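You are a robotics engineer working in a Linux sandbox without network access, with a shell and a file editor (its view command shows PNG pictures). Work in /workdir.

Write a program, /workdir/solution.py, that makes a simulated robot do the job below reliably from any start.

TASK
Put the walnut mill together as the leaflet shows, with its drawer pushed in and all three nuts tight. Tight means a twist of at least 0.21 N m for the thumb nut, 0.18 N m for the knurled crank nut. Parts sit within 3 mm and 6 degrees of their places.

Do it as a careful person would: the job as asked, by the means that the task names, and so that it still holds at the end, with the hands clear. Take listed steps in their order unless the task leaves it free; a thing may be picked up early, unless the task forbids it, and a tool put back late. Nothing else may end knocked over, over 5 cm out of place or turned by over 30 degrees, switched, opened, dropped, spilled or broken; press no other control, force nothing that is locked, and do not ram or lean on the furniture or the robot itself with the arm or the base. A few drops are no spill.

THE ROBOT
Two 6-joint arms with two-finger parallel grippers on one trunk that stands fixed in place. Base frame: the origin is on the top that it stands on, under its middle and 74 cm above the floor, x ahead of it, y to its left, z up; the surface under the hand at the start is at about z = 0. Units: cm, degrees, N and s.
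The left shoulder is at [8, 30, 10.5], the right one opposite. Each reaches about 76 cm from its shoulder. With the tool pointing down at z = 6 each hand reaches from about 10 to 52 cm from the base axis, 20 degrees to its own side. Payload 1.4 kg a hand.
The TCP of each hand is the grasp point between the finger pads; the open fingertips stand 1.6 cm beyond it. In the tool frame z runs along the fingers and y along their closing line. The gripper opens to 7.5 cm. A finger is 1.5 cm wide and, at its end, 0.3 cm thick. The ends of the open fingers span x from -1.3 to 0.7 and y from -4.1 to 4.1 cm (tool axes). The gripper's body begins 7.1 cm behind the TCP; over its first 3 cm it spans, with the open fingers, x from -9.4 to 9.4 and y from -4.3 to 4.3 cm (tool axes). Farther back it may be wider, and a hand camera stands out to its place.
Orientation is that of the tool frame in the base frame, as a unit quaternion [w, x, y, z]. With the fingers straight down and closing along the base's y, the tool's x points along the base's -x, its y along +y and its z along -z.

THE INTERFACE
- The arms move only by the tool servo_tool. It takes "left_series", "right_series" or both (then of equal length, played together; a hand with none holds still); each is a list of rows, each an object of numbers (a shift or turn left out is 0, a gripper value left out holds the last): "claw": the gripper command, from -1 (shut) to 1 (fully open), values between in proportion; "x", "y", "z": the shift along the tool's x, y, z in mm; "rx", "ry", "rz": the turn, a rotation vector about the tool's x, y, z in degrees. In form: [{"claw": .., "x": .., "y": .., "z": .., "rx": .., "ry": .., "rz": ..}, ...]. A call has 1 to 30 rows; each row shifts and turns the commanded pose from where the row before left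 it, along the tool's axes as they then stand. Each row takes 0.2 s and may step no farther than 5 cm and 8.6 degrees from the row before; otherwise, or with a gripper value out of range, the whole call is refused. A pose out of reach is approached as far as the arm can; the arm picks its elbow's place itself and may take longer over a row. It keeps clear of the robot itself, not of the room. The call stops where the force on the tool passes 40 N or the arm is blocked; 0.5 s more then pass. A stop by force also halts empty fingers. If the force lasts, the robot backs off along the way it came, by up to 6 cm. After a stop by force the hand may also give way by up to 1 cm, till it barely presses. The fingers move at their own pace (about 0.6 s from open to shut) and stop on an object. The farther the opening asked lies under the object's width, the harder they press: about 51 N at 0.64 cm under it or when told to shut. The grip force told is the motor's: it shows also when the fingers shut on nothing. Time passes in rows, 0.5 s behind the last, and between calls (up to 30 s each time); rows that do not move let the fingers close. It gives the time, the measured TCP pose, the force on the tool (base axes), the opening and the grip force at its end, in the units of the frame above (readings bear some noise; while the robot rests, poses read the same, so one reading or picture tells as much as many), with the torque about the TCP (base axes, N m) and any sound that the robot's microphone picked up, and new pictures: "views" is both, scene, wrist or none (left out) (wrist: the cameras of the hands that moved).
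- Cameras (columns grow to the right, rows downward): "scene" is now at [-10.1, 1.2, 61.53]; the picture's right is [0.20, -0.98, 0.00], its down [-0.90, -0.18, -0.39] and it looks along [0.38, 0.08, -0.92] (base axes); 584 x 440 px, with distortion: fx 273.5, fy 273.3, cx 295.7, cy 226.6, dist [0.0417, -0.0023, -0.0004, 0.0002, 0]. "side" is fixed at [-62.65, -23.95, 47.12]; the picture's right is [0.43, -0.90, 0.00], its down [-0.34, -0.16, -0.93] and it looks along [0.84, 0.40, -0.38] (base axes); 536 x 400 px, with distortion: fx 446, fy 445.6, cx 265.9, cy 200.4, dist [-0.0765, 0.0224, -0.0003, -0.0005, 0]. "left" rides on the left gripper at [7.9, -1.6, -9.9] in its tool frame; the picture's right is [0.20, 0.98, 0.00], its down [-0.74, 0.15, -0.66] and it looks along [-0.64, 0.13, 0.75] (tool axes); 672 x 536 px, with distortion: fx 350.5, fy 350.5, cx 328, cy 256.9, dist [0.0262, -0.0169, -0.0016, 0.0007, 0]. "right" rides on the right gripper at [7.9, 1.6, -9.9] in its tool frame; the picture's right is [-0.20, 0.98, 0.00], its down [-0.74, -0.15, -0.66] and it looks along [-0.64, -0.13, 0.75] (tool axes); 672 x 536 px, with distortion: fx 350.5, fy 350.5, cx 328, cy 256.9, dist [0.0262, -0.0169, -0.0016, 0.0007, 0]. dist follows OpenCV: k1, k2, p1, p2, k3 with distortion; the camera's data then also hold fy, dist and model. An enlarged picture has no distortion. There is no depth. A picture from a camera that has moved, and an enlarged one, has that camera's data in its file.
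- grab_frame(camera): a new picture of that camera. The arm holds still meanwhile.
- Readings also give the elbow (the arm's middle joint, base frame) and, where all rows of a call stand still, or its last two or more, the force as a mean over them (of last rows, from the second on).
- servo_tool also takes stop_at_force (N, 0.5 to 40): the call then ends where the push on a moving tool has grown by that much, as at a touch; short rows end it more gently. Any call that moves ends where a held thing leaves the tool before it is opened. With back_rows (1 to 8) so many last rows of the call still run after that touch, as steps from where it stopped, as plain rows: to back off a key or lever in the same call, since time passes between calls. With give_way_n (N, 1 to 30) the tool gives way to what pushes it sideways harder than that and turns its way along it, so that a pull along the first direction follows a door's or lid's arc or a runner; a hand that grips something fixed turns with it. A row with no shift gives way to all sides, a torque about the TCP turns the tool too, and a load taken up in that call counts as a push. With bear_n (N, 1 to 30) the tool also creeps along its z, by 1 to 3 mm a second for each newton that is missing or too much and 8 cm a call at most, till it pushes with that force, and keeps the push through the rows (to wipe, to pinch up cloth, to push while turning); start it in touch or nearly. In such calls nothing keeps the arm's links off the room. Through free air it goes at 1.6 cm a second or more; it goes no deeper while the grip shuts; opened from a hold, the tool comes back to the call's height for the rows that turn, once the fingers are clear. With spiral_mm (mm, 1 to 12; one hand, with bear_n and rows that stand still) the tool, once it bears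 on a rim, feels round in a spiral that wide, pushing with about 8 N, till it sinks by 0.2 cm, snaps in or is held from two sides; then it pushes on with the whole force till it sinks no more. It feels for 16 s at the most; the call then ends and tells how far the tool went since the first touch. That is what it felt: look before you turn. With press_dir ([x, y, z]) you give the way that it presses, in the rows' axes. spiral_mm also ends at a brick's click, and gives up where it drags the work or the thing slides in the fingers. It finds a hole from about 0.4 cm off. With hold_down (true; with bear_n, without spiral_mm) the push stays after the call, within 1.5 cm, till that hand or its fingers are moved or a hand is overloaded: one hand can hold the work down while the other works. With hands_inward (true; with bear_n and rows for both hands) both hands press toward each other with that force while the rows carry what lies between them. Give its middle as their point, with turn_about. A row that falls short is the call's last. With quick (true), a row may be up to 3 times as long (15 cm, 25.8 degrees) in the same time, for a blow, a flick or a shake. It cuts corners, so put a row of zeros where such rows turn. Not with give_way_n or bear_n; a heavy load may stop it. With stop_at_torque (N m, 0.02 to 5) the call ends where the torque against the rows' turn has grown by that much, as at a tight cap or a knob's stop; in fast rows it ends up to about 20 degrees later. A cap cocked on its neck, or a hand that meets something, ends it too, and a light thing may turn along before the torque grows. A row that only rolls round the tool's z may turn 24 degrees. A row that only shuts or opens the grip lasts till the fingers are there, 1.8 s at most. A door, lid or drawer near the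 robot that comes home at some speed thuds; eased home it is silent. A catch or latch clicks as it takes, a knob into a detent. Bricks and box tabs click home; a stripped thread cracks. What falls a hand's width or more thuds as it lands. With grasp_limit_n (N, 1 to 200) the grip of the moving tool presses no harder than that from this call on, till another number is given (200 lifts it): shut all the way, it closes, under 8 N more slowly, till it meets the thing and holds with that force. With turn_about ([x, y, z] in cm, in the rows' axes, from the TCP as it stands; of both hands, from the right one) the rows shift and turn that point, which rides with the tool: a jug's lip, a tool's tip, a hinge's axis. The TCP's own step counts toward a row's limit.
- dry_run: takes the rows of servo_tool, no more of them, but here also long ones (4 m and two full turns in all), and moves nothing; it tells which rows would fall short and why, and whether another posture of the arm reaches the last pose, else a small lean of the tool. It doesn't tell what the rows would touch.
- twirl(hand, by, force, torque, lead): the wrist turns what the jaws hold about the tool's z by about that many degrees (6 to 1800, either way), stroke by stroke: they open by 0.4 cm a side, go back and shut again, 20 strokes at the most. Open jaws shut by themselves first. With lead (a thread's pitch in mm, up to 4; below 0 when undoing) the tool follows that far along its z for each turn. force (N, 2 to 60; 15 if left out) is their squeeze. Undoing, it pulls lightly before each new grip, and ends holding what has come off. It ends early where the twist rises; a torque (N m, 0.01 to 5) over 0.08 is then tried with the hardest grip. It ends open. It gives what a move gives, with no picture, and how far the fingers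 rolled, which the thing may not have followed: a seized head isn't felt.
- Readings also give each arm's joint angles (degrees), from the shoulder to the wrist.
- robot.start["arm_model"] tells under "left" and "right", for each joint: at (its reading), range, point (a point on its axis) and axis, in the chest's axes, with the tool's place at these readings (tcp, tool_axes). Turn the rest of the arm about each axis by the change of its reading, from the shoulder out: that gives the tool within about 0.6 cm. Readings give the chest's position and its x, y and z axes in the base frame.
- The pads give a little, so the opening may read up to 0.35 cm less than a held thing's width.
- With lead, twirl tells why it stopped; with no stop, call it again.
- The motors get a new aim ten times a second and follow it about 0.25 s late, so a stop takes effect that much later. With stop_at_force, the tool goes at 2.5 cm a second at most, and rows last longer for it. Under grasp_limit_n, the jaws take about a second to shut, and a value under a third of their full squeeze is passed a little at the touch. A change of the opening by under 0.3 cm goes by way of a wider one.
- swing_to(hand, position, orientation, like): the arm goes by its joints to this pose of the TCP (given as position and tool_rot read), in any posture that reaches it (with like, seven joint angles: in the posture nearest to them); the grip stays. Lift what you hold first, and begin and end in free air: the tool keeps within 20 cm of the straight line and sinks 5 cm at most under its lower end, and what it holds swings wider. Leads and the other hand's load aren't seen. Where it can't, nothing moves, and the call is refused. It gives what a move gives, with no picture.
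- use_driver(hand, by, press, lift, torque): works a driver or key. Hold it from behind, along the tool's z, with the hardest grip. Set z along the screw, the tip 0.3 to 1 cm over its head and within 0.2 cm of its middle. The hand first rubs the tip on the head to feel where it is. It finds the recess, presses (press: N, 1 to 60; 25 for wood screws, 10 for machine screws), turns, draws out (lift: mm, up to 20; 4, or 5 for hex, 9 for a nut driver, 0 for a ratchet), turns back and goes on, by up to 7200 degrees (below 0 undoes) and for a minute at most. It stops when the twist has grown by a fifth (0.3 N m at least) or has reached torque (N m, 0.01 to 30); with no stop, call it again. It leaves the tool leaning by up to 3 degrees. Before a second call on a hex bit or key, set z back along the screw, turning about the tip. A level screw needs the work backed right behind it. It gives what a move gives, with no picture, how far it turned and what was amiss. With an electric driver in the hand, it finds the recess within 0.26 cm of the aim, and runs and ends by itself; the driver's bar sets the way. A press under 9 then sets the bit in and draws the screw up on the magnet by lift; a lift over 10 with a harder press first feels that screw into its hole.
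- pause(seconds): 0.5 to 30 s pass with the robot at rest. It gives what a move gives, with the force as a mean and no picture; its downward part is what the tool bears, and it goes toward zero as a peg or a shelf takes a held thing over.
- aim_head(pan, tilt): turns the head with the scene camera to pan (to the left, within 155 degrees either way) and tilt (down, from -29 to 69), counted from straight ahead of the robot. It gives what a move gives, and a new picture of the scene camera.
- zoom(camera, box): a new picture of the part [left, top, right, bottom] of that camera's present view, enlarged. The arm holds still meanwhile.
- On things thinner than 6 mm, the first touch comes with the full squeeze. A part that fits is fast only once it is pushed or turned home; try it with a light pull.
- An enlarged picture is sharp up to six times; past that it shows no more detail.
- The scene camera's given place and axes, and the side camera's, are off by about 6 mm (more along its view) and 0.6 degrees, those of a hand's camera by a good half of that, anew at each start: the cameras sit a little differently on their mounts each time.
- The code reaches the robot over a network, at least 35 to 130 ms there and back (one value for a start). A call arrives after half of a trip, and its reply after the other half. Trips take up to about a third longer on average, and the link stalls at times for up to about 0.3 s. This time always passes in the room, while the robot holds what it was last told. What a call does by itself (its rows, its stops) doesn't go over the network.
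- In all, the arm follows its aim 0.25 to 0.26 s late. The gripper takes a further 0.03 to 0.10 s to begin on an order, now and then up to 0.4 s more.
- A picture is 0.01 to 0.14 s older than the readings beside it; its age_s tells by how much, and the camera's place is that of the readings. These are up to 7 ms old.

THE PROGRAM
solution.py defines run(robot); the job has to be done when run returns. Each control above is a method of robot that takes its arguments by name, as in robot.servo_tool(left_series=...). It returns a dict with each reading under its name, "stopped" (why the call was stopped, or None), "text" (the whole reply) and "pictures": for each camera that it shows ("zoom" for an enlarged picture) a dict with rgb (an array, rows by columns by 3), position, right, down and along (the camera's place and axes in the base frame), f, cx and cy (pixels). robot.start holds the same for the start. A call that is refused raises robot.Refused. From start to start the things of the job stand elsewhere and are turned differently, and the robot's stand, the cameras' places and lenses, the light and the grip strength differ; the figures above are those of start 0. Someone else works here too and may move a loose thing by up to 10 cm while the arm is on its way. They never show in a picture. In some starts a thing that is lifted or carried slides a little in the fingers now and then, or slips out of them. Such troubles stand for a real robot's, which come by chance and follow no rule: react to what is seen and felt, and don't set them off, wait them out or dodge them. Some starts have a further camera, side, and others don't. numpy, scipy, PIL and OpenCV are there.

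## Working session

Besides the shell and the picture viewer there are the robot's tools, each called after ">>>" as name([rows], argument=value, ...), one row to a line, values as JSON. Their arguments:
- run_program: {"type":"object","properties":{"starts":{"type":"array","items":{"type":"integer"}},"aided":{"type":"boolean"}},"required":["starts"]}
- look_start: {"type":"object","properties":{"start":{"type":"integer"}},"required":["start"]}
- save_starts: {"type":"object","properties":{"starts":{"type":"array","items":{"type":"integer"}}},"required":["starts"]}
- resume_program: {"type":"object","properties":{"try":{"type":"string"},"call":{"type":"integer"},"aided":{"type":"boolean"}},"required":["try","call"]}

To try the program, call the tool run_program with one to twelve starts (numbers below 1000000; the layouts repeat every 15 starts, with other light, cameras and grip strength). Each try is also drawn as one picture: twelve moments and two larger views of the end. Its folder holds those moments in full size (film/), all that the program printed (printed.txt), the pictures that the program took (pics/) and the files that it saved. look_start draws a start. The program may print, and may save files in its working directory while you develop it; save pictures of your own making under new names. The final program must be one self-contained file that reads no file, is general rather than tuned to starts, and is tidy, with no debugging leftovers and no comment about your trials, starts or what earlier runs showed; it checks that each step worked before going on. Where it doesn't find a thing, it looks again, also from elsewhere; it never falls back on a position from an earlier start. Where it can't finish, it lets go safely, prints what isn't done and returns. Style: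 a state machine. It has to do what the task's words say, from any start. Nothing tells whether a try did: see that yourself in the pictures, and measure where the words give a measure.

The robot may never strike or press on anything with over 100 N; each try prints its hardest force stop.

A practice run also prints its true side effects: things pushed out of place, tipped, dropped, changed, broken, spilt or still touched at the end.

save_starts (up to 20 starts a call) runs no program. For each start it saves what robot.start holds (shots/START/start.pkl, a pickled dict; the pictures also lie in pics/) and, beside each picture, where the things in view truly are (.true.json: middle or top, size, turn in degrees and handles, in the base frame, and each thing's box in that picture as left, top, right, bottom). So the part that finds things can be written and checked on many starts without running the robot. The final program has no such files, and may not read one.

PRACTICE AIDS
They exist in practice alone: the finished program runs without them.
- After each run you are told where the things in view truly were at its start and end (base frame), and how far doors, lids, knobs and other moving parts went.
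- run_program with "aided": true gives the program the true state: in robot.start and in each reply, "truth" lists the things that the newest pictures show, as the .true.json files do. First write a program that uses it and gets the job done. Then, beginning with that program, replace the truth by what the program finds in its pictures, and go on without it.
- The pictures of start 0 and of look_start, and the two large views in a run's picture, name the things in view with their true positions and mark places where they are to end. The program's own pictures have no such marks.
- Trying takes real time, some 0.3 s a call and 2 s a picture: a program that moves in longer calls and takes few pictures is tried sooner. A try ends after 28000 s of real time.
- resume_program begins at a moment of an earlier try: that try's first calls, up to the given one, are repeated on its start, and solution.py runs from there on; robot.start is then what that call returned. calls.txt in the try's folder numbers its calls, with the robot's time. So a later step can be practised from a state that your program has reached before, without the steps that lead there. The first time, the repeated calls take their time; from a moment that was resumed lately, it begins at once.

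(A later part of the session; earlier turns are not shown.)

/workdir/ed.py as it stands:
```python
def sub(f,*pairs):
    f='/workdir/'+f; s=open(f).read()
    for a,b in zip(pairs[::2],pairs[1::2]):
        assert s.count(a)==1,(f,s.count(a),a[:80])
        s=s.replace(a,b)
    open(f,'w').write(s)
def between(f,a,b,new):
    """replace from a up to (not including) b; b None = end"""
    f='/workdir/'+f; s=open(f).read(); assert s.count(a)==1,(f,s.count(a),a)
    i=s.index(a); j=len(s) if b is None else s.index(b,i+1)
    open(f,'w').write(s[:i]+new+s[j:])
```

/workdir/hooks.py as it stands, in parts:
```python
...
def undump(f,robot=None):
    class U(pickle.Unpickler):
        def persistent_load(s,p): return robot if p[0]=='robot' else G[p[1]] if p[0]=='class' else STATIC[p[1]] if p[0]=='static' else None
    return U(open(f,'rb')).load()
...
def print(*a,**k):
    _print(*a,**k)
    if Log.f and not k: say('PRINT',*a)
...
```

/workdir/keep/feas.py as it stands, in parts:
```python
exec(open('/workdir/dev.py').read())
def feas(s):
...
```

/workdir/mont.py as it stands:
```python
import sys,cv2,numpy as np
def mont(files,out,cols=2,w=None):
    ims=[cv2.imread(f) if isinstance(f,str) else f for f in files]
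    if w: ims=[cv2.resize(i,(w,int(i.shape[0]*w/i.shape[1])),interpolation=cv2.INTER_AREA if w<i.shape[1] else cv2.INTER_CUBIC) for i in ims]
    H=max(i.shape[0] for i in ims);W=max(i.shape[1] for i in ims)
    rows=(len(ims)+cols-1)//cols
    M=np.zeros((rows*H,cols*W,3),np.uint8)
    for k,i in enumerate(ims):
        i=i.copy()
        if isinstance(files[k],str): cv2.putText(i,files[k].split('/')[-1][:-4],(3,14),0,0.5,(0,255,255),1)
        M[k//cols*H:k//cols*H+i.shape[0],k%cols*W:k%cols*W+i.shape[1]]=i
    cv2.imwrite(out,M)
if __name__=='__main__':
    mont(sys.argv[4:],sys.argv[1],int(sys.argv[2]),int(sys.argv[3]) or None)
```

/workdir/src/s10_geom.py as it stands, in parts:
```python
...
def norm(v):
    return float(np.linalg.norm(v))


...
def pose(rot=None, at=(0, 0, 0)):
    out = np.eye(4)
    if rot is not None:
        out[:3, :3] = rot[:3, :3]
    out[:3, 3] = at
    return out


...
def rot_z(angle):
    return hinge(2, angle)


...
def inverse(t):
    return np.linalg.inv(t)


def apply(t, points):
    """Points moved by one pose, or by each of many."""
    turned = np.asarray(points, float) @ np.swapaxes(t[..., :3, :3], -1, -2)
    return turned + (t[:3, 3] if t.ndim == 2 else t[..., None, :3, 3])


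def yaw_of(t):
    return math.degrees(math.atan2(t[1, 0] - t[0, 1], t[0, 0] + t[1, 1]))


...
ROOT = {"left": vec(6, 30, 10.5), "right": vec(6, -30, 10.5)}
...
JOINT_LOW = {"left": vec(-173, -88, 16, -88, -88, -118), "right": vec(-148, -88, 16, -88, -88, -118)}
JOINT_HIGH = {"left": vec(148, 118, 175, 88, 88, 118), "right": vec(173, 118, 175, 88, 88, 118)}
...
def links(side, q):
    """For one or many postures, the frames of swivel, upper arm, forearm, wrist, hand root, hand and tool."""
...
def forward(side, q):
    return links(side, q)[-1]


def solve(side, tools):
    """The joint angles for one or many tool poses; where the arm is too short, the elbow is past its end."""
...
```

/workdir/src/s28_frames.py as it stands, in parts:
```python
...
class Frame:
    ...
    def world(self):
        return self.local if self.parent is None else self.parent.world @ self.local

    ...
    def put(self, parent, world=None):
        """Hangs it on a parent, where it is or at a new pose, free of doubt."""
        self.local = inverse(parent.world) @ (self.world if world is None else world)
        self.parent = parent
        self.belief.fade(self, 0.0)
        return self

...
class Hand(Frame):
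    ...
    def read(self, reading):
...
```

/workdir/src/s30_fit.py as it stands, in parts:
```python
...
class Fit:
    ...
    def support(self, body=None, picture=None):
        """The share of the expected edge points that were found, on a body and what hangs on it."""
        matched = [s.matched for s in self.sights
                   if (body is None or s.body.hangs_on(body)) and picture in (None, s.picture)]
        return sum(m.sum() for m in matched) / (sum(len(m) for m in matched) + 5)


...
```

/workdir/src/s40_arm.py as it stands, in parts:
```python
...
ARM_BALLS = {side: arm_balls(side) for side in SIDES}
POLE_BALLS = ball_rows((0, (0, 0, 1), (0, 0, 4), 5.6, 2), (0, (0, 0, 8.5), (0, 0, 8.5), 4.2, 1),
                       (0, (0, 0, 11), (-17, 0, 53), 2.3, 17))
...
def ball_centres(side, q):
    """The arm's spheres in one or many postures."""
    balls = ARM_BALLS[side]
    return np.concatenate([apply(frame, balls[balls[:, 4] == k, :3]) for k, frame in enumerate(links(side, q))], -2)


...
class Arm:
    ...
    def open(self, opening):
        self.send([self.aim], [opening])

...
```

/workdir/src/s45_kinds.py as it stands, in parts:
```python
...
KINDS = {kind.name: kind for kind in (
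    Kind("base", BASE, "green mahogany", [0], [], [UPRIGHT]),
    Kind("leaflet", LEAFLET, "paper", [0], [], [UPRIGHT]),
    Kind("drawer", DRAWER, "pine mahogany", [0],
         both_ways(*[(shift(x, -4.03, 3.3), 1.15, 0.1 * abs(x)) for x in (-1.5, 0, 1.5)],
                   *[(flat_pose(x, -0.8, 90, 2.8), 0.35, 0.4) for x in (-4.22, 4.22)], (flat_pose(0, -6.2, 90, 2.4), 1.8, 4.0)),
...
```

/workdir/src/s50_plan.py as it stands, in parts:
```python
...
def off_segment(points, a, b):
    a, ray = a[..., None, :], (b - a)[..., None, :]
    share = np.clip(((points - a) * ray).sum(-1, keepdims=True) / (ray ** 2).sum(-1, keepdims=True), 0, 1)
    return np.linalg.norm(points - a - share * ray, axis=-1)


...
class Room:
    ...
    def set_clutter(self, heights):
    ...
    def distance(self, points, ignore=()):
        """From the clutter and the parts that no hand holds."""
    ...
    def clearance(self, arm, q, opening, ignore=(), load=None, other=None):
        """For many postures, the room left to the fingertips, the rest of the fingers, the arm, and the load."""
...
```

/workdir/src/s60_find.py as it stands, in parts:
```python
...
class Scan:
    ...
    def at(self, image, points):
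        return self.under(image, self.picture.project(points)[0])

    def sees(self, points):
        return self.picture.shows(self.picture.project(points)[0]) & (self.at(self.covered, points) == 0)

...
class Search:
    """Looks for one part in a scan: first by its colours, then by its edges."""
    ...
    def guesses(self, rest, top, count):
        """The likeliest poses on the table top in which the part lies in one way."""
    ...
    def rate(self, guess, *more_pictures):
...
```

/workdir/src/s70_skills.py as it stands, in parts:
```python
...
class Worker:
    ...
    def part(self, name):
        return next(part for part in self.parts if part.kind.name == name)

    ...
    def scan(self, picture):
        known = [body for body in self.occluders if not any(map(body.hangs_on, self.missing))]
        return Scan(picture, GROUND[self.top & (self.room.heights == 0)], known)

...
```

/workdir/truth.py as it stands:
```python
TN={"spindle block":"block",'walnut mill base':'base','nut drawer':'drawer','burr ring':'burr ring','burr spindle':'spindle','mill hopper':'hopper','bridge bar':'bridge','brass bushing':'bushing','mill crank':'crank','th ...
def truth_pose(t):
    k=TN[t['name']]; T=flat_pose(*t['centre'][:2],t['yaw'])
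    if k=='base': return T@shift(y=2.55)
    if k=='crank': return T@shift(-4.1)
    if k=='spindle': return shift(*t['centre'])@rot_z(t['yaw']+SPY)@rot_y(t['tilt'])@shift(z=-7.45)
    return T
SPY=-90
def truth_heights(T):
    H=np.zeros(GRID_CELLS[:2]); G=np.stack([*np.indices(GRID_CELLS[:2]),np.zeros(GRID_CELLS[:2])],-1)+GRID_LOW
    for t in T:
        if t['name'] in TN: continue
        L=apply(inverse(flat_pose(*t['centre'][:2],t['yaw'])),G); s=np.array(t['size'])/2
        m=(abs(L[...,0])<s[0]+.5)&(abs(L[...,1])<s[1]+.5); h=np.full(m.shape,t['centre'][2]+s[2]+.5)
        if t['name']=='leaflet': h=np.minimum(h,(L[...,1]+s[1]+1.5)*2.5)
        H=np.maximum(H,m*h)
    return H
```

View /tmp/m.jpg

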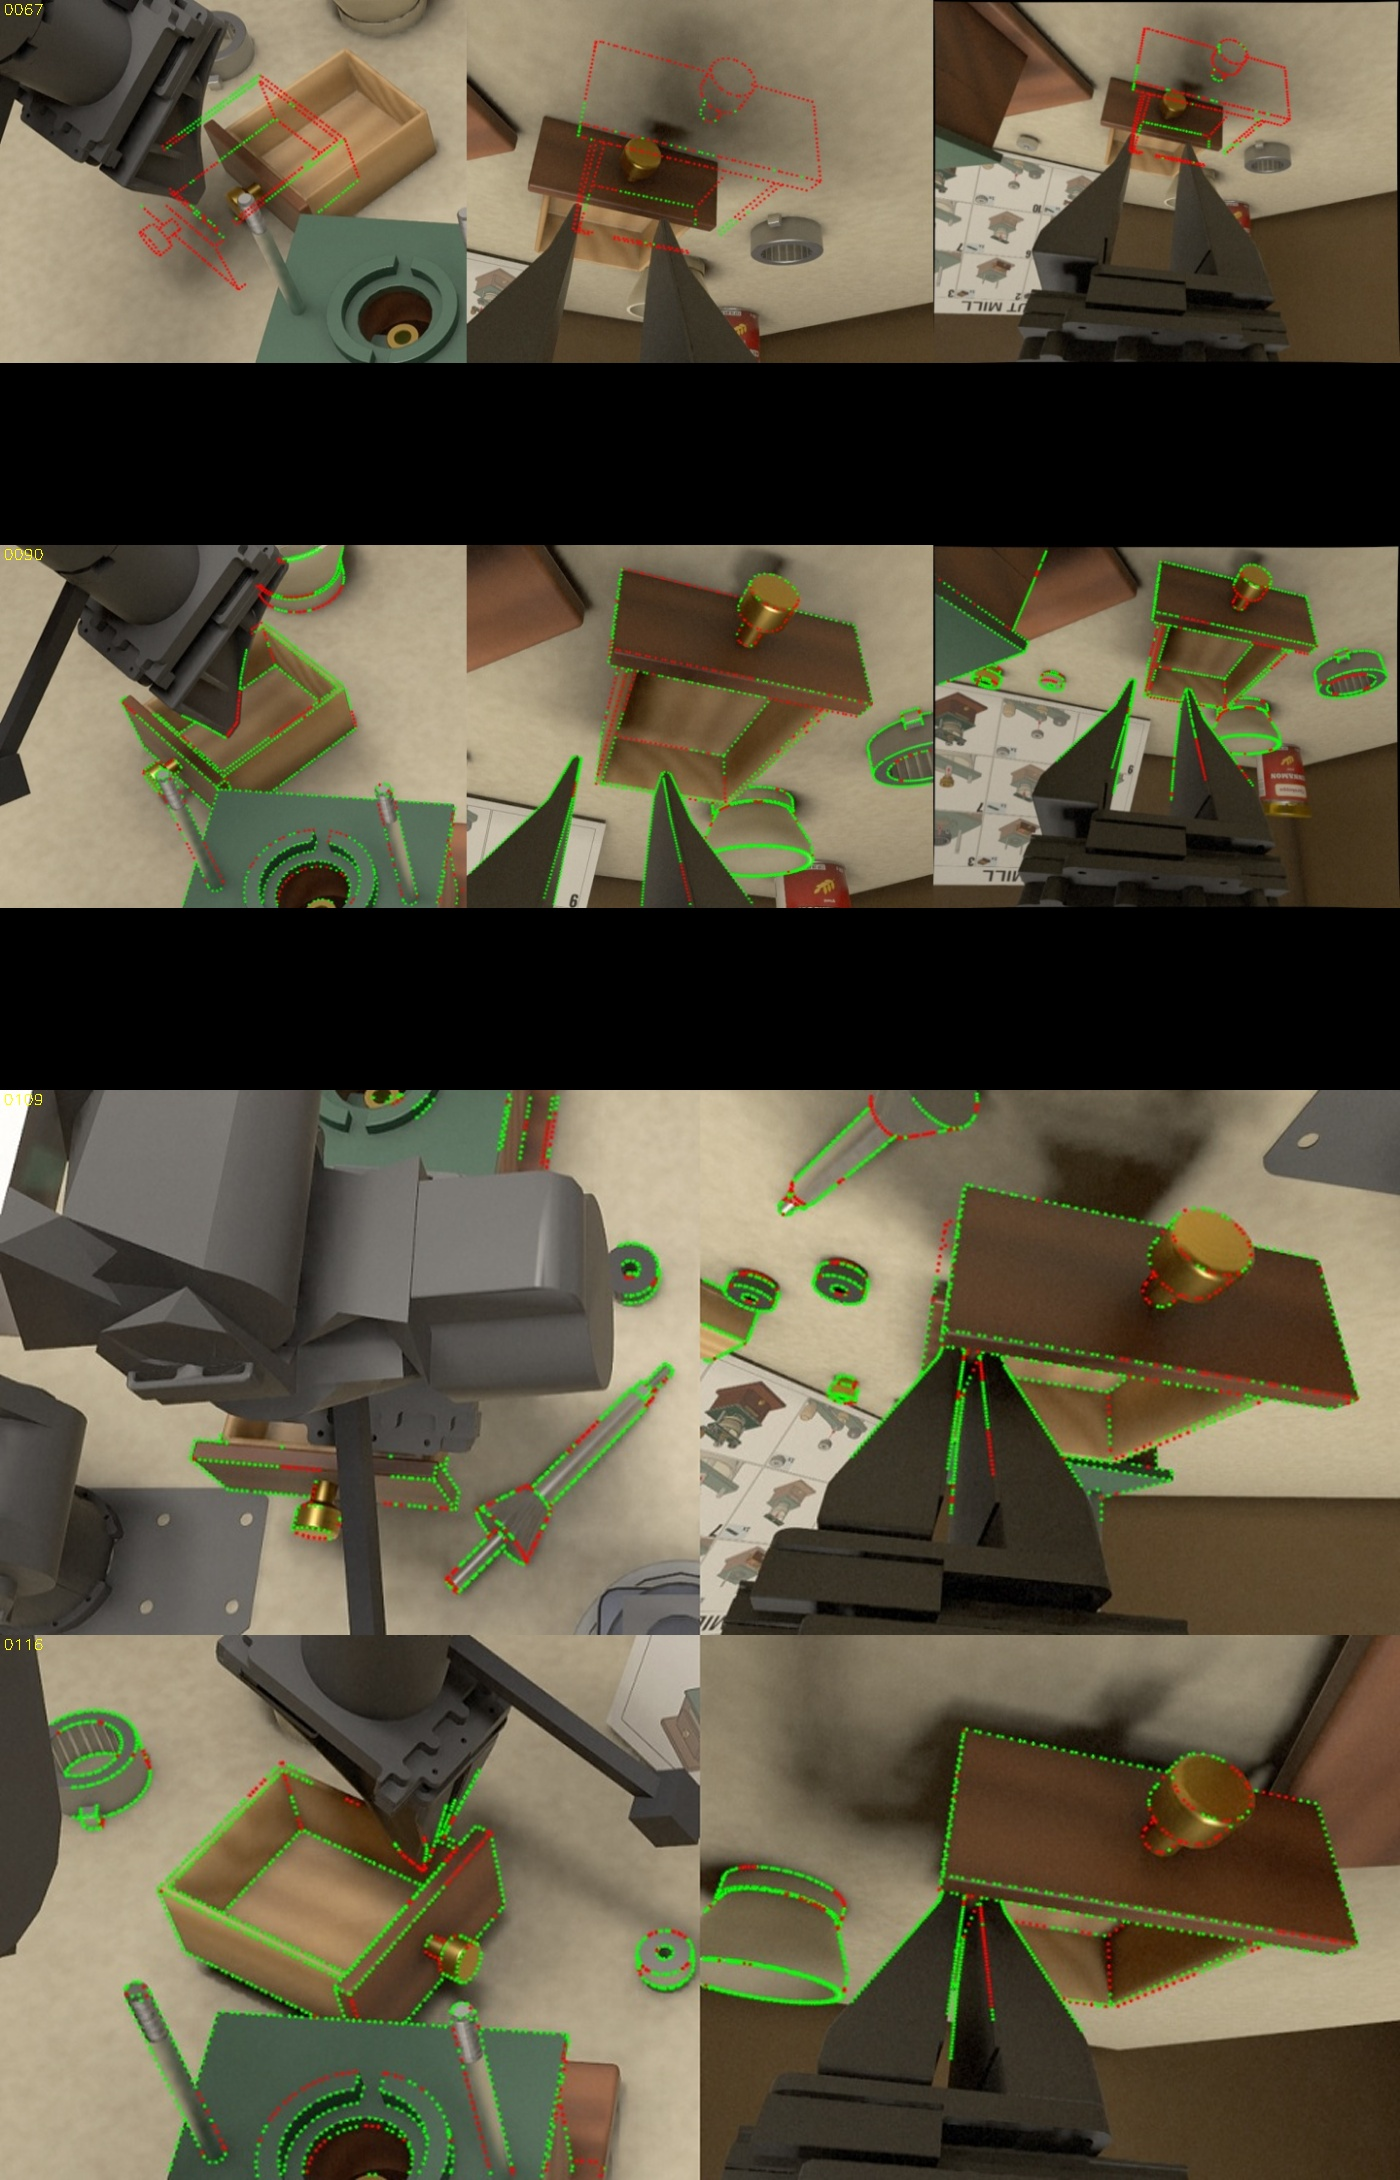

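```bash
cd /workdir && cat src/s60_find.py src/s25_parts.py; cat dev.py | head -60
```

```text
# ----------------------------------------------------------------------------
# Finding the parts, and whatever else stands on the table.
# ----------------------------------------------------------------------------

# Brightness, redness and blueness against the table's, as logarithms: their middles and their half ranges.
COLOURS = {
    "bare table": ((0, 0, 0), (0.13, 0.035, 0.05)), "table": ((-0.15, 0.01, -0.01), (0.8, 0.07, 0.085)),
    "green": ((-0.7, -0.32, -0.02), (0.9, 0.24, 0.16)), "mahogany": ((-0.9, 0.32, -0.12), (1.0, 0.2, 0.25)),
    "pine": ((-0.35, 0.2, -0.26), (0.9, 0.12, 0.2)), "brass": ((-0.6, 0.22, -0.7), (1.1, 0.2, 0.42)),
    "steel": ((-0.25, -0.035, 0.125), (1.0, 0.07, 0.1)), "black": ((-1.3, -0.04, 0.14), (0.8, 0.09, 0.18)),
    "cream": ((-0.25, 0.01, -0.04), (0.8, 0.07, 0.1)), "paper": ((0.1, -0.02, 0.1), (0.7, 0.07, 0.09))}
FULL_CIRCLE = np.array([heading(angle) for angle in range(0, 360, 30)])
FOUND = 0.7

Sighting = namedtuple("Sighting", "merit pose middle fit")


def hull_of(points):
    """The ground cells within the convex hull of some points."""
    inside = np.zeros(GRID_CELLS[:2], np.uint8)
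    cv2.fillConvexPoly(inside, cv2.convexHull(np.round(points - GRID_LOW)[:, 1::-1].astype(np.int32)), 1)
    return inside > 0


def ground_near(points, radius):
    """The ground cells under balls round some points."""
    return (cdist(GROUND[..., :2].reshape(-1, 2), np.array(points)[:, :2]) < radius).any(1).reshape(GRID_CELLS[:2])


def table_top(votes):
    """The convex stretch of ground cells that were mostly seen as table (positive) and not as something else (negative)."""
    pieces = ndimage.label(ndimage.binary_opening(votes > 0, iterations=2))[0]
    sizes = np.bincount(pieces.ravel(), minlength=2)[1:]
    top = pieces == 1 + sizes.argmax()
    top = hull_of(np.vstack([GROUND[top], *ROOT.values()]))
    for piece in 1 + np.flatnonzero(sizes > 60):
        wider = hull_of(GROUND[top | (pieces == piece)])
        added = np.sign(votes[wider & ~top])
        if added.sum() > 0.4 * abs(added).sum():
            top = wider
    return top


class Scan:
    """A picture sorted by colour against the table, whose own colour is taken from some points on it."""

    def __init__(self, picture, table_points, known):
        self.picture, self.known = picture, []
        self.covered = picture.masked[::2, ::2].copy()
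        for body in known:
            self.cover(body)
        tints = np.log(cv2.pyrDown(picture.rgb.astype(np.float32)) + 8) @ np.float32([[0, 1, 0], [1, -1, -1], [0, 0, 1]])
        shown = table_points[self.sees(table_points)]
        table = usual = np.median(self.at(tints, shown) if len(shown) > 20 else tints.reshape(-1, 3), 0)
        coarse = cv2.resize(tints, (146, 110), interpolation=cv2.INTER_AREA)
        for _ in range(3):
            weight = np.exp(-0.5 * (((coarse - table) / (0.4, 0.025, 0.03)) ** 2).sum(2, keepdims=True))
            sums = cv2.GaussianBlur(np.dstack([weight * coarse, weight]), (0, 0), 6)
            table = (sums[..., :3] + 0.02 * usual) / (sums[..., 3:] + 0.02)
        self.tints = tints - cv2.resize(table.astype(np.float32), tints.shape[1::-1])

    def cover(self, body):
        """Leaves a known body out of the search."""
        self.known.append(body)
        for lump in body.shape.lumps:
            pixels, depth = self.picture.project(apply(body.world, lump))
            if depth.min() > 1:
                outline = cv2.convexHull(np.clip(pixels / 2, -9000, 9000).astype(np.int32))
                cv2.fillConvexPoly(self.covered, outline, 1)
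                cv2.polylines(self.covered, [outline], True, 1, 4)

    def under(self, image, pixels):
        column, row = np.moveaxis(np.clip(pixels, 0, self.picture.size - 2) / 2 + 0.5, -1, 0)
        return image[row.astype(int), column.astype(int)]

    def at(self, image, points):
        return self.under(image, self.picture.project(points)[0])

    def sees(self, points):
        return self.picture.shows(self.picture.project(points)[0]) & (self.at(self.covered, points) == 0)

    def coloured(self, *names):
        return np.any([(((self.tints - np.float32(middle)) / np.float32(span)) ** 2).sum(2) < 1
                       for middle, span in map(COLOURS.get, names)], 0) & (self.covered == 0)

    def clutter(self, most):
        """How high an unknown thing that stands on each ground cell may be."""
        table, seen = self.coloured("table"), self.sees(GROUND)
        feet = ndimage.binary_opening(seen & ~self.at(table, GROUND), np.ones((3, 3)))
        feet = ndimage.binary_dilation(feet, iterations=3, mask=~seen)
        columns = GROUND[feet][:, None] + np.outer(np.arange(1, most), UP)
        heights = np.zeros(feet.shape)
        heights[feet] = 1 + np.cumprod(ndimage.uniform_filter1d(1.0 * self.at(table, columns), 7) < 0.9, 1).sum(1)
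        return heights


class Search:
    """Looks for one part in a scan: first by its colours, then by its edges."""

    def __init__(self, scan, part):
        self.scan, self.part, self.shape = scan, part, part.shape
        self.step = float(np.clip((self.shape.high - self.shape.low).min() / 8, 0.5, 2))
        free = (scan.covered == 0) & ~scan.coloured("bare table")
        alike, table = scan.coloured(*part.kind.colours), scan.coloured("table")
        own, strange = free & alike, free & ~table & (self.shape.radius < 12)
        alike |= free & table & ("steel" in part.kind.colours)  # Steel mirrors the table.
        self.inside = cv2.GaussianBlur(np.float32(np.maximum(own, 0.5 * alike) + 0.35 * scan.covered), (0, 0), 1)
        self.not_outside = cv2.GaussianBlur(np.float32(np.maximum(own, 0.8 * strange) + 0.2 * scan.covered), (0, 0), 1)

    def fill(self, poses):
        """How well the part, in each of many poses, covers a patch of its colours, and all of it."""
        ways, picture = FULL_CIRCLE[:, :2], self.scan.picture
        pixels, depth = picture.project(apply(poses, self.shape.hull))
        margin = (0.5 + 0.04 * self.shape.radius) * picture.focal / depth[:, :1, None]
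        rim = np.take_along_axis(pixels, (pixels @ ways.T).argmax(1)[..., None], 1) + margin * ways
        sides = np.roll(rim, 1, 1) - rim
        around = np.mean([self.scan.under(self.not_outside, rim + share * sides) for share in (0.2, 0.5, 0.8)], 0)
        inside = self.scan.at(self.inside, apply(poses, self.shape.core[:40])).mean(1)
        return inside - np.average(around, 1, np.linalg.norm(sides, axis=2))

    def guesses(self, rest, top, count):
        """The likeliest poses on the table top in which the part lies in one way."""
        poses = self.part.kind.lying(rest, 10)
        cells = np.mgrid[:GRID_CELLS[0] - 1:self.step, :GRID_CELLS[1] - 1:self.step, :1].reshape(3, -1)
        spots = cells.T[top[tuple(cells[:2].round().astype(int))]] + GRID_LOW
        near = apply(poses[0], self.shape.middle) + FULL_CIRCLE[::2] * np.hypot(*apply(poses[0], self.shape.core).T[:2]).min()
        spots = spots[self.scan.at(self.inside, spots[:, None] + near).max(1) > 0.55]
        merit = np.array([self.fill(moved(np.tile(p, (len(spots), 1, 1)), spots)) for p in poses])
        for _ in range(count):
            if merit.max(initial=0) > 0.05:
                k, spot = np.unravel_index(merit.argmax(), merit.shape)
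                yield moved(poses[k], spots[spot])
                similar = abs(wrap(np.arange(len(poses)) - k, len(poses))) < 5
                merit[np.ix_(similar, np.linalg.norm(spots - spots[spot], axis=1) < 1 + 0.4 * self.shape.radius)] = 0

    def rate(self, guess, *more_pictures):
        part = self.part.put(self.part.parent, guess).loosen_flat(0.1 + 0.7 * self.step, 6)
        part.loosen(0.03, 0.2, shift(*part.middle))
        if tilt_of(guess) > 10:
            part.loosen(0.15, 2.0, shift(*part.middle))
        fit = Fit([(picture, part) for picture in (self.scan.picture, *more_pictures)], self.scan.known).search(900)
        core = apply(part.world, self.shape.core[:60])
        buried = np.min([body.distance(core) for body in self.scan.known], 0) < -0.3
        merit = (fit.support() + 0.4 * self.fill(part.world[None])[0] - 0.12 * (not part.lies_as_usual)
                 - buried.mean() - 0.5 * max(0.5 - self.scan.sees(core).mean(), 0))
        return Sighting(merit, part.world, part.middle, fit.undo())

    def find(self, top):
        """Fits the part to the likeliest places on the table top, and makes sure in an enlarged picture."""
        rests, reach = self.part.kind.rests, self.shape.radius
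        sightings = [self.rate(guess) for rest in rests for guess in self.guesses(rest, top, 10 if rest is rests[0] else 3)]
        sightings = sorted((s for s in sightings if s.merit > FOUND - 0.15), key=lambda s: -s.merit)[:8]
        while sightings:
            middle = sightings[0].middle
            close_up = self.scan.picture.camera.close_up(middle, reach + 2)
            here = [s for s in sightings if norm(s.middle - middle) < reach]
            sightings = [s for s in sightings if norm(s.middle - middle) >= reach]
            best = max((self.rate(s.pose, close_up) for s in here), key=lambda s: s.merit)
            if best.merit > FOUND:
                best.fit.accept()
                self.scan.cover(self.part)
                return True
        return False


# ----------------------------------------------------------------------------
# The mill's parts. Each has its origin on its axis, at its lower end; the front is toward -y.
# ----------------------------------------------------------------------------

POSTS = (5.38, -5.38)


def rod(radius, low, high, **more):
    return Lathe((radius, low), (radius, high), **more)


def nut_shape(radius, bore):
    return Shape(Lathe((0.92, 0), (0.92, 0.5), (radius, 0.5), (radius, 1.4), cuts=[rod(bore, 0, 1.4)]))


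BASE = Shape(
    box(7.47, (-11.48, 6.36), (0, 1.52)),
    box(6.21, 6.03, (1.52, 9.3), cuts=[box(4.6, (-7, 5), (1.5, 6.0)), rod(2.1, 5, 9.4)]),
    box(6.86, 6.43, (9.3, 9.8), cuts=[rod(2.0, 9.3, 9.8)]),
    rod(3.5, 9.8, 10.6, cuts=[rod(2.69, 9.8, 10.6), box(0.47, 4, (9.8, 10.601))]),
    rod(0.88, 6.2, 7.8, cuts=[rod(0.45, 6.6, 7.8)]),
    *[Lathe((0.4, 9.8), (0.4, 18.7), (0.3, 18.85), at=shift(x)) for x in POSTS])
DRAWER = Shape(
    box(4.4, (-3.8, 6.65), (0, 3.95), cuts=[box(4.05, (-3.45, 6.3), (0.3, 3.95))]),
    box(5.2, (-4.6, -3.8), (0, 4.5)),
    Lathe((0.9, -6.65), (0.9, -5.75), (0.4, -5.75), (0.4, -4.6), at=shift(z=2.4) @ rot_x(-90)))
RING = Shape(
    rod(2.6, 0, 2, cuts=[rod(1.85, 0, 2)]),
    *[box(0.39, reach, (0, 0.8)) for reach in ((2.5, 3.3), (-3.3, -2.5))])
SPINDLE = Shape(
    Lathe((0.4, 0), (0.4, 3.1), (1.65, 3.1), (0.85, 5.5), (0.6, 5.5), (0.6, 12.6)),
    box(0.4, 0.4, (12.6, 13.3)),
    rod(0.3, 13.3, 14.9))
HOPPER = Shape(Lathe((3.3, 0), (3.3, 1.2), (3.1, 1.2), (4.3, 4.2), (4.3, 5.4),
                     cuts=[Lathe((2.68, 0), (2.68, 1.2), (4.0, 4.2), (4.0, 5.4))]))
BRIDGE = Shape(box(6.8, 1.5, (0, 1), cuts=[rod(0.96, 0, 1), *[rod(0.48, 0, 1, at=shift(x)) for x in POSTS]]))
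BUSHING = Shape(Lathe((0.87, 0), (0.87, 1), (1.3, 1), (1.3, 2.1), cuts=[rod(0.65, 0, 2.1)]))
CRANK = Shape(
    rod(1.3, 0, 0.8, cuts=[box(0.43, 0.43, (0, 0.8))]),
    box((0.9, 9.3), 0.82, (0, 0.7)),
    Lathe((0.6, 0.7), (1.26, 2.15), (1.26, 3.75), (0.8, 4.4), at=shift(8.25)))
THUMB_NUT = nut_shape(1.48, 0.48)
CRANK_NUT = nut_shape(1.27, 0.385)
BLOCK = Shape(box(3.5, 3.5, (0, 3), cuts=[rod(0.48, 0, 3)]))
LEAFLET = Shape(Prism(*[[(x, 0, 0), (x, 15.1, 26.5), (x, 19, 0)] for x in (-21, 21)]), vague=[box(22, (15.3, 20), 27)])
import glob,pickle,json,sys
for f in sorted(glob.glob('/workdir/src/s*.py')): exec(compile(open(f).read(),f,'exec'))
from mont import mont
from scipy.spatial import cKDTree
np.set_printoptions(precision=2,suppress=True,linewidth=170)
def load(f):
    p={k:(np.array(v) if isinstance(v,list) else v) for k,v in json.load(open(f+'.json')).items()}; p['rgb']=cv2.imread(f+'.png')[:,:,::-1].copy(); return p
def campose(p):
    u,_,v=np.linalg.svd(np.array([p['right'],p['down'],p['along']]).T); return pose(u@v,p['position'])
def mkpic(p,parent=None,frame=None):
    rgb=p['rgb']
    if 'dist' in p:
        K=np.array([[p['f'],0,p['cx']],[0,p['fy'],p['cy']],[0,0,1]]);K2=K.copy();K2[1,1]=p['f']
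        rgb=cv2.undistort(rgb,K,np.array(p['dist']),None,K2)
    if frame is None:
        frame=Frame(parent).put(parent,campose(p))
    P=Picture(rgb,p['f'],(p['cx'],p['cy']),frame)
    if 'dist' in p: P.masked[:6]=P.masked[-6:]=1; P.masked[:,:6]=P.masked[:,-6:]=1
    return P
def draw(P,sights,k=1.5,txt=''):
    im=cv2.resize((255*(P.rgb[:,:,::-1]/255)**.6).astype(np.uint8),None,fx=k,fy=k,interpolation=cv2.INTER_CUBIC)
    for s in sights:
        if s.picture is not P: continue
        px=(P.project(apply(s.body.world,s.points))[0]+.5)*k-.5
        for (u,v),m in zip(np.clip(px,-9,9000),s.matched): cv2.circle(im,(int(u*8),int(v*8)),8,(0,255,0) if m else (0,0,255),-1,cv2.LINE_AA,3)
    cv2.putText(im,txt,(4,18),0,.6,(0,255,255),1,cv2.LINE_AA)
    return im
def calibrate(make,par,fits,bodies,iters=4,sig=.2,width=1.5,fixed=()):
    names=[n for n in par if n not in fixed]; p0=dict(par)
    for it in range(iters):
        keys={(b.key,) if hasattr(b,'key') else () for b in bodies}; kof=lambda b:(b.key,) if hasattr(b,'key') else ()
        SH={k:make(*k,**par) for k in keys}; ALT={k:[make(*k,**{**par,n:par[n]+.01}) for n in names] for k in keys}
        for b in bodies: b.shape=SH[kof(b)]
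        H=np.eye(len(names))/sig**2; g=-np.array([par[n]-p0[n] for n in names])/sig**2
        for F in fits:
            F.look(); F.refine((2*width,width))
            A=[];y=[];W=[]
            for s in F.sights:
                px,sl,sc=s.linearise(F.loose); s.probe(px,int(4*width)+3); miss=s.match(px,np.hypot(width,.012*sc)); lk=s.likely
                rows=np.einsum("nc,nck->nk",s.normal,sl); J=np.zeros((len(px),len(names)))
                if s.body in bodies:
                    eye=apply(inverse(s.body.world),s.picture.camera.place); sh=SH[kof(s.body)]; alt=ALT[kof(s.body)]
                    def at(shape):
                        P,T,_=shape.edges(eye)
                        d,i=cKDTree(np.c_[P,.3*T]).query(np.c_[s.points,.3*s.tangents],k=4)
                        D=P[i]-s.points[:,None]; Tm=T[i]+s.tangents[:,None]; Tm/=np.linalg.norm(Tm,axis=2,keepdims=True)+1e-9
                        D-=(D*Tm).sum(2,keepdims=True)*Tm
                        D=D[np.arange(len(D)),np.linalg.norm(D,axis=2).argmin(1)]
                        ok=np.linalg.norm(D,axis=1)<.03
                        return ((s.picture.project(apply(s.body.world,s.points+D))[0]-px)*s.normal).sum(1),ok
                    b0,ok0=at(sh)
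                    for k,a in enumerate(alt):
                        b1,ok=at(a); J[:,k]=(b1-b0)/.01*ok*ok0
                A.append(np.c_[J,rows]);y.append(miss);W.append(lk/(lk+.2)/(2*np.hypot(.6,.02*sc))**2)
            if not A: continue
            A=np.vstack(A);y=np.concatenate(y);W=np.concatenate(W);n=len(names)
            N=A.T@(A*W[:,None]);b=A.T@(W*y); N[n:,n:]+=np.eye(len(N)-n); b[n:]-=F.state
            K=N[:n,n:]@np.linalg.inv(N[n:,n:]); H+=N[:n,:n]-K@N[n:,:n]; g+=b[:n]-K@b[n:]
        d=np.linalg.solve(H,g)
        for n,v in zip(names,d): par[n]+=v
```

View /workdir/runs/021_start31/look/0027_f.jpg

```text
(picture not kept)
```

```bash
cd /workdir && sed -n 60,200p dev.py | grep -n "^def \|^exec\|^[A-Z]* *=" ; cat > /tmp/a.py <<'EOF'
exec(open('/workdir/dev.py').read())
import glob
for f in sorted(glob.glob('/workdir/runs/02[01]*/look/002?_seek.pkl')):
    s,P=undump(f); s.room.set_clutter(s.room.heights)
    sc=s.scan(P); S=Search(sc,s.mill.put(s.table))
    R=[S.rate(g) for g in S.guesses(s.mill.kind.rests[0],s.top,10)]
    R.sort(key=lambda r:-r.merit)
    print(f[14:26],[(round(r.merit,2),round(yaw_of(r.pose))) for r in R[:4]], 'turned',[(round(x.merit,2),round(x.fit.support(),2)) for x in [S.rate(R[0].pose@rot_z(a)) for a in (0,90,180,270)]])
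EOF
python3 /tmp/a.py 2>&1 | sed 's/np.float64//g'
```

```text
5:exec(open('/workdir/plot.py').read())
9:def draw_balls(im,P,c,r,k=1,col=(0,255,255)):
13:exec(open('/workdir/truth.py').read())
14:def truth_of(n):
24:exec(compile(open('/workdir/hooks.py').read(),'/workdir/hooks.py','exec'))
25:TT=json.load(open('/workdir/keep/truths.json'))
26:def world_of(n):
33:def why(s,p,place,moves,top=6):
43:def upto(s,n):
47:def pano(n):
58:PANOS=(0,1,2,3,4,5,6,7,8,10,13,14)
59:def put_truth(s,n):
020_start23/ [((1.12), -86), ((0.88), 94), ((0.86), 94), ((0.55), 1)] turned [((1.14), (0.82)), ((0.51), (0.3)), ((0.88), (0.64)), ((0.43), (0.29))]
020_start24/ [((1.14), 50), ((0.94), -130), ((0.58), -4), ((0.55), -40)] turned [((1.14), (0.81)), ((0.54), (0.32)), ((0.95), (0.73)), ((0.56), (0.29))]
020_start27/ [((1.07), -139), ((1.07), -140), ((0.79), 41), ((0.69), 40)] turned [((1.08), (0.79)), ((0.64), (0.37)), ((0.87), (0.61)), ((0.61), (0.38))]
020_start28/ [((1.11), 2), ((0.89), -178), ((0.87), -178), ((0.71), 92)] turned [((1.11), (0.82)), ((0.71), (0.49)), ((0.89), (0.72)), ((0.64), (0.45))]
021_start30/ [((1.1), -131), ((1.02), -131), ((0.83), 49), ((0.63), -96)] turned [((1.1), (0.81)), ((0.59), (0.36)), ((0.88), (0.67)), ((0.49), (0.31))]
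021_start31/ [((1.03), 85), ((1.02), -95), ((1.02), -95), ((0.57), -26)] turned [((1.04), (0.79)), ((0.63), (0.37)), ((1.02), (0.71)), ((0.56), (0.31))]
021_start33/ [((1.1), 128), ((0.98), -51), ((0.96), -52), ((0.68), -128)] turned [((1.11), (0.75)), ((0.64), (0.37)), ((0.98), (0.69)), ((0.57), (0.38))]
021_start37/ [((1.14), 150), ((1.12), 150), ((0.94), -30), ((0.64), -116)] turned [((1.14), (0.81)), ((0.59), (0.33)), ((0.94), (0.73)), ((0.6), (0.35))]
```

```bash
cd /workdir && cat > /tmp/e.py <<'EOF'
from ed import *
f='src/s60_find.py'
sub(f,'''        self.inside = cv2.GaussianBlur(''','''        self.table = ndimage.binary_erosion(table & ~alike & (self.shape.radius > 8), iterations=2)
        self.inside = cv2.GaussianBlur(''',
'''                 - buried.mean() - 0.5 * max(0.5 - self.scan.sees(core).mean(), 0))''',
'''                 - buried.mean() - 0.5 * max(0.5 - self.scan.sees(core).mean(), 0)
                 - 1.5 * self.scan.at(self.table, apply(part.world, self.shape.skin)).mean())''')
EOF
PYTHONPATH=. python3 /tmp/e.py; python3 /tmp/a.py 2>&1 | sed 's/np.float64//g'; python3 -c "
exec(open('/workdir/dev.py').read())
print({k:(round(v.shape.radius,1),len(v.shape.skin)) for k,v in KINDS.items()})"| sed 's/np.float64//g'; python3 mont.py /tmp/m.jpg 3 600 runs/021_start31/film/0[6-9]* runs/021_start31/film/1*; ls runs/021_start31/film
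```

```text
020_start23/ [((1.12), -86), ((0.82), 94), ((0.81), 94), ((0.31), -177)] turned [((1.14), (0.82)), ((0.21), (0.3)), ((0.83), (0.64)), ((0.19), (0.29))]
020_start24/ [((1.14), 50), ((0.72), -130), ((0.4), 140), ((0.29), -4)] turned [((1.14), (0.81)), ((0.3), (0.32)), ((0.73), (0.73)), ((0.26), (0.29))]
020_start27/ [((1.07), -139), ((1.07), -140), ((0.62), 41), ((0.53), 40)] turned [((1.08), (0.79)), ((0.26), (0.37)), ((0.71), (0.61)), ((0.45), (0.38))]
020_start28/ [((1.11), 2), ((0.67), -178), ((0.65), -178), ((0.63), 92)] turned [((1.11), (0.82)), ((0.66), (0.49)), ((0.67), (0.72)), ((0.45), (0.45))]
021_start30/ [((1.1), -131), ((1.02), -131), ((0.75), 49), ((0.34), -96)] turned [((1.1), (0.81)), ((0.27), (0.36)), ((0.8), (0.67)), ((0.3), (0.31))]
021_start31/ [((1.03), 85), ((0.81), -95), ((0.8), -95), ((0.3), -174)] turned [((1.04), (0.79)), ((0.36), (0.37)), ((0.81), (0.71)), ((0.21), (0.31))]
021_start33/ [((1.1), 128), ((0.88), -51), ((0.85), -52), ((0.36), -8)] turned [((1.11), (0.75)), ((0.34), (0.37)), ((0.87), (0.69)), ((0.33), (0.38))]
021_start37/ [((1.14), 150), ((1.12), 150), ((0.75), -30), ((0.42), 59)] turned [((1.14), (0.81)), ((0.21), (0.33)), ((0.75), (0.73)), ((0.41), (0.35))]
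{'base': (15.0, 56), 'leaflet': (26.6, 48), 'drawer': (8.3, 38), 'block': (5.2, 72), 'bridge': (7.0, 16), 'crank': (5.8, 22), 'hopper': (5.1, 80), 'spindle': (7.5, 25), 'burr ring': (3.5, 60), 'bushing': (1.7, 96), 'thumb nut': (1.6, 80), 'crank nut': (1.5, 80)}
00_0s.png
01_15s.png
02_19s.png
03_38s.png
04_42s.png
05_53s.png
06_55s.png
07_67s.png
08_76s.png
09_80s.png
10_109s.png
11_131s.png
```

```bash
cd /workdir && cat > /tmp/e.py <<'EOF'
from ed import *
f='src/s60_find.py'
sub(f,'''            here = [s for s in sightings if norm(s.middle - middle) < reach]
''','''            here = [s.pose for s in sightings if norm(s.middle - middle) < reach]
''','''best = max((self.rate(s.pose, close_up) for s in here), key''','''best = max((self.rate(guess, close_up) for guess in (*here, here[0] @ rot_z(180))), key''')
EOF
PYTHONPATH=. python3 /tmp/e.py; grep -E "^ *(10[3-9])\b" runs/021_start31/calls.txt | cut -c1-150; ls runs/021_start31/pics | tail -22 | tr '\n' ' '; cat > /tmp/a.py <<'EOF'
exec(open('/workdir/dev.py').read())
s,n=undump('/workdir/runs/021_start31/ck/0106_recover.pkl'); s.room.set_clutter(s.room.heights)
a=s.arms['left']; print(a.posture, a.reply['left_joint angles'], solve('left',a.aim), JOINT_LOW['left'],JOINT_HIGH['left'])
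load=apply(a.held.local,a.held.shape.skin)
for q in (a.posture, solve('left',a.hand.world@inverse(a.hand.reading)@a.aim)):
    print(q,s.room.clearance(a,q[None],a.width,load=load))
    B=ball_centres('left',q); R=ARM_BALLS['left']
    D=cdist(B,B)-R[:,3]-R[:,3][:,None]; D[~(R[:,4][:,None]-R[:,4]>=2)]=99
    for k in np.argsort(D.ravel())[:5]:
        i,j=np.unravel_index(k,D.shape); print(R[i],B[i],R[j],B[j],D[i,j])
    print('pole',(cdist(B,POLE_BALLS[:,:3])-R[:,3][:,None]-POLE_BALLS[:,3]).min(1)[-3:],B[-1], 'mill',(s.mill.distance(B)-R[:,3]).min())
EOF
python3 /tmp/a.py
```

```text
103 96.0 s zoom
104 103.5 s servo_tool
105 106.5 s servo_tool
106 107.7 s servo_tool
107 109.0 s servo_tool
108 109.1 s zoom
109 109.1 s zoom
102_zoom.json 102_zoom.png 112_zoom.json 112_zoom.png 113_zoom.json 113_zoom.png 120_zoom.json 120_zoom.png 121_zoom.json 121_zoom.png 125_zoom.json 125_zoom.png 126_zoom.json 126_zoom.png 128_zoom.json 128_zoom.png 129_zoom.json 129_zoom.png 138_zoom.json 138_zoom.png 139_zoom.json 139_zoom.png [-88.27 -24.72 129.76  68.96 -24.84 -82.31] [87.7, -22.2, 0.0, 129.2, 65.2, 113.1, 79.8] [-87.84 -22.49 133.22  64.84 -22.37 -80.67] [-173.  -88.   16.  -88.  -88. -118.] [148. 118. 175.  88.  88. 118.]
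[-88.27 -24.72 129.76  68.96 -24.84 -82.31] [[5.78 6.59 1.83 1.23]]
[ 0.   0.  -2.   3.4  5. ] [ 7.36 12.89 24.75] [ 4.75  0.   -5.45  3.7   3.  ] [ 6.65  8.54 28.99] -0.9809163272209331
[ 0.   0.  -2.   3.4  5. ] [ 7.36 12.89 24.75] [ 3.   0.  -3.5  3.7  3. ] [ 6.59 10.48 30.75] -0.5910546177631208
[ 0.   0.  -2.   3.4  5. ] [ 7.36 12.89 24.75] [ 6.5  0.  -7.4  3.7  3. ] [ 6.71  6.59 27.23] -0.2992647456322799
[ 0.   0.  -4.   3.4  5. ] [ 8.2  12.73 22.95] [ 4.75  0.   -5.45  3.7   3.  ] [ 6.65  8.54 28.99] 0.41806956531680095
[ 0.   0.  -4.   3.4  5. ] [ 8.2  12.73 22.95] [ 6.5  0.  -7.4  3.7  3. ] [ 6.71  6.59 27.23] 0.5321687612368726
pole [9.07 8.15 7.23] [-2.9  11.7  15.81] mill 5.023530758012246
[-88.38 -25.24 133.93  68.61 -23.95 -83.13] [[ 4.68  4.84  1.85 -0.42]]
[ 0.   0.  -2.   3.4  5. ] [ 7.27 13.72 23.  ] [ 4.75  0.   -5.45  3.7   3.  ] [ 6.59  9.13 26.99] -0.9767938325989642
[ 0.   0.  -2.   3.4  5. ] [ 7.27 13.72 23.  ] [ 3.   0.  -3.5  3.7  3. ] [ 6.54 10.97 28.86] -0.5833054746293214
[ 0.   0.  -2.   3.4  5. ] [ 7.27 13.72 23.  ] [ 6.5  0.  -7.4  3.7  3. ] [ 6.64  7.29 25.13] -0.2992647456322799
[ 0.   0.  -4.   3.4  5. ] [ 8.09 13.66 21.17] [ 4.75  0.   -5.45  3.7   3.  ] [ 6.59  9.13 26.99] 0.42477956733592004
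[ 0.   0.  -4.   3.4  5. ] [ 8.09 13.66 21.17] [ 6.5  0.  -7.4  3.7  3. ] [ 6.64  7.29 25.13] 0.5321687612368717
pole [9.82 8.98 8.02] [-3.13 12.88 14.19] mill 5.023530758012246
```

```bash
cd /workdir && cat >> /tmp/a.py <<'EOF'
P=apply(forward('left',q),load); fr=links('left',q); sh,el=fr[1][:3,3],fr[2][:3,3]
print(sh,el,ROOT); 
for n,d in (('room',s.room.distance(P)),('col',off_segment(P,sh*(1,1,0),sh)-5.4),('up',off_segment(P,sh,el)-4.5)): print(n,d.min(),P[d.argmin()])
print(s.goal.world, s.plan.sway)
L=pickle.load(open('/workdir/runs/021_start31/log.pkl','rb'))
for l in L:
    if l[0] in(104,105): print(l[3]['text'][:900])
EOF
python3 /tmp/a.py | tail -42 | cut -c1-250; python3 mont.py /tmp/m.jpg 2 700 runs/021_start31/pics/120_zoom.png runs/021_start31/film/10*
```

```text
clock: 103.5
left_position: [8.97, -1.15, 30.35]
left_tool_rot: [0.221, 0.071, 0.915, -0.329]
left_ft_force: [0.6, 0.2, 2.9]
left_torque: [0.1, -0.03, -0.02]
left_gripper_width: 0.33
left_finger_force: 53.7
left_joint angles: [87.4, -17.4, 0.0, 89.0, 64.9, 109.2, 70.8]
left_elbow: [5.71, 35.9, 35.69]
right_position: [31.85, -39.48, 35.65]
right_tool_rot: [0.565, 0.14, 0.807, -0.102]
right_ft_force: [0.0, -0.3, 0.9]
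right_torque: [0.01, 0.03, 0.03]
right_gripper_width: 3.99
right_finger_force: 0.1
right_joint angles: [-20.2, -35.0, 0.0, 99.8, 45.2, 89.9, -0.4]
right_elbow: [-6.29, -25.51, 32.11]
left joints allow a turn about the tool's z of: [200.0, -40.0]
chest position: [-0.0, 0.0, 10.5]
chest axes: [[1.0, 0.0, 0.0], [0.0, 1.0, 0.0], [0.0, 0.0, 1.0]]
head pan, tilt: [-0.1, 59.9]
clock: 106.5
left_position: [9.35, 10.39, 9.25]
left_tool_rot: [0.206, 0.053, 0.976, -0.044]
left_ft_force: [-0.7, -1.9, 9.8]
left_torque: [0.84, 0.21, 0.0]
left_gripper_width: 0.36
left_finger_force: 53.9
left_joint angles: [87.6, -22.2, 0.0, 129.2, 65.3, 113.1, 79.8]
left_elbow: [5.7, 37.99, 34.89]
right_position: [31.85, -39.48, 35.65]
right_tool_rot: [0.565, 0.14, 0.807, -0.102]
right_ft_force: [0.3, 0.1, 1.3]
right_torque: [-0.01, 0.02, -0.04]
right_gripper_width: 3.99
right_finger_force: 0.1
right_joint angles: [-20.2, -35.0, 0.0, 99.8, 45.2, 89.9, -0.4]
right_elbow: [-6.29, -25.51, 32.11]
left joints allow a turn about the tool's z of: [90.0, -30.0]
chest position: [-0.0, 0.0, 10.5]
chest axes: [[1.0, 0.0, 0.0], [0.0, 1.0, 0.0], [0.0, 0.0, 1.0]]
head pan, tilt: [-0.1, 59.9]
```

View /tmp/m.jpg

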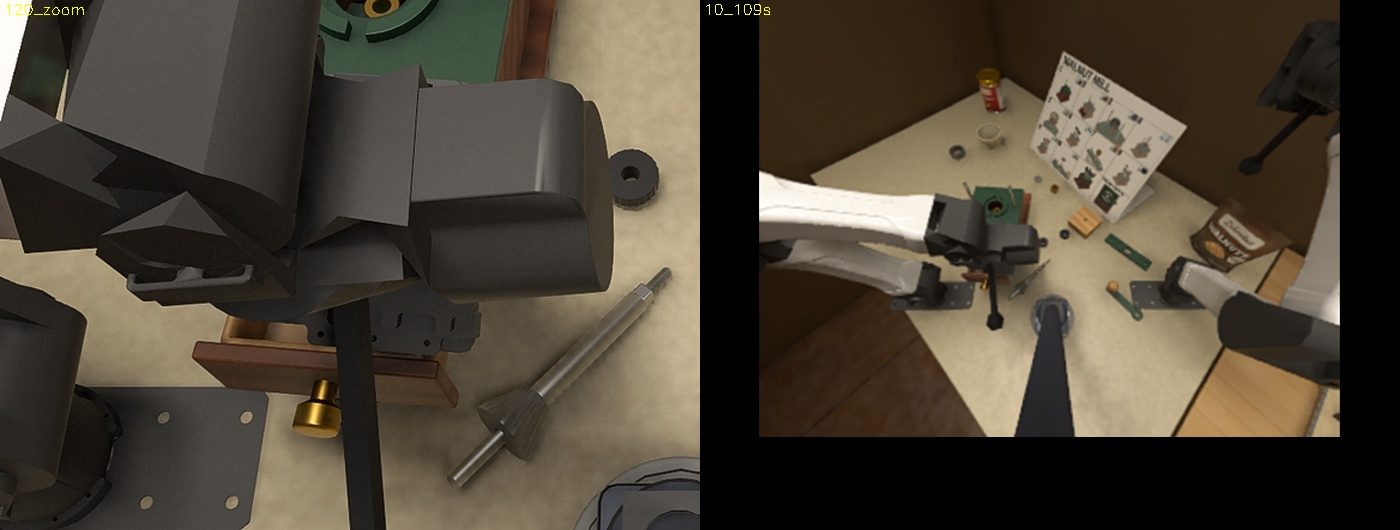

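```bash
cd /workdir && python3 /tmp/a.py | sed -n 16,25p | cut -c1-250
```

```text
[ 6.06 28.   10.5 ] [ 5.74 39.25 34.38] {'left': array([ 6. , 30. , 10.5]), 'right': array([  6. , -30. ,  10.5])}
room 2.4424725 [17.4  12.95  8.09]
col -0.4175114793328438 [ 7.06 23.12  4.6 ]
up 0.7905760479899575 [ 7.08 23.1   8.8 ]
[[-0.08  1.    0.   24.09]
 [-1.   -0.08 -0.   16.49]
 [-0.   -0.    1.    1.53]
 [ 0.    0.    0.    1.  ]] [0. 0. 0.]
clock: 103.5
left_position: [8.97, -1.15, 30.35]
```

```bash
cd /workdir && ls shots | tr '\n' ' '; ls shots/5 shots/5/pics; python3 - <<'EOF'
import json,cv2,glob
T=json.load(open('keep/truths.json'))
for n,L in enumerate(T):
    for t in L:
        c=t['centre']
        if abs(c[0]-6)<11 and abs(abs(c[1])-30)<16 and c[2]<5: print(n,t['name'],c,t['yaw'],t.get('tilt'))
f=glob.glob('shots/5/pics/*scene.png')[0]
im=cv2.imread(f); cv2.imwrite('/tmp/m.jpg',cv2.resize(im[200:400,250:550],None,fx=3,fy=3,interpolation=cv2.INTER_CUBIC))
EOF
```

```text
0 1 10 11 12 13 14 2 3 4 5 6 7 8 9 shots/5:
pics
start.pkl

shots/5/pics:
000_left.json
000_left.png
000_left.true.json
000_right.json
000_right.png
000_right.true.json
000_scene.json
000_scene.png
000_scene.true.json
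000_side.json
000_side.png
000_side.true.json
0 bridge bar [15.1, -19.8, 0.5] -7.0 0
0 thumb nut [16.4, 20.4, 0.7] 61.0 0
1 mill crank [4.1, -17.8, 2.2] 43.0 0
5 bridge bar [9.1, -18.1, 0.5] -71.0 0
7 thumb nut [6.6, -14.4, 0.7] 100.0 0
9 burr spindle [15.5, 17.6, 1.2] 142.0 96
10 bridge bar [4.4, -14.1, 0.5] 37.0 0
12 mill crank [14.9, -15.1, 2.2] 75.0 0
```

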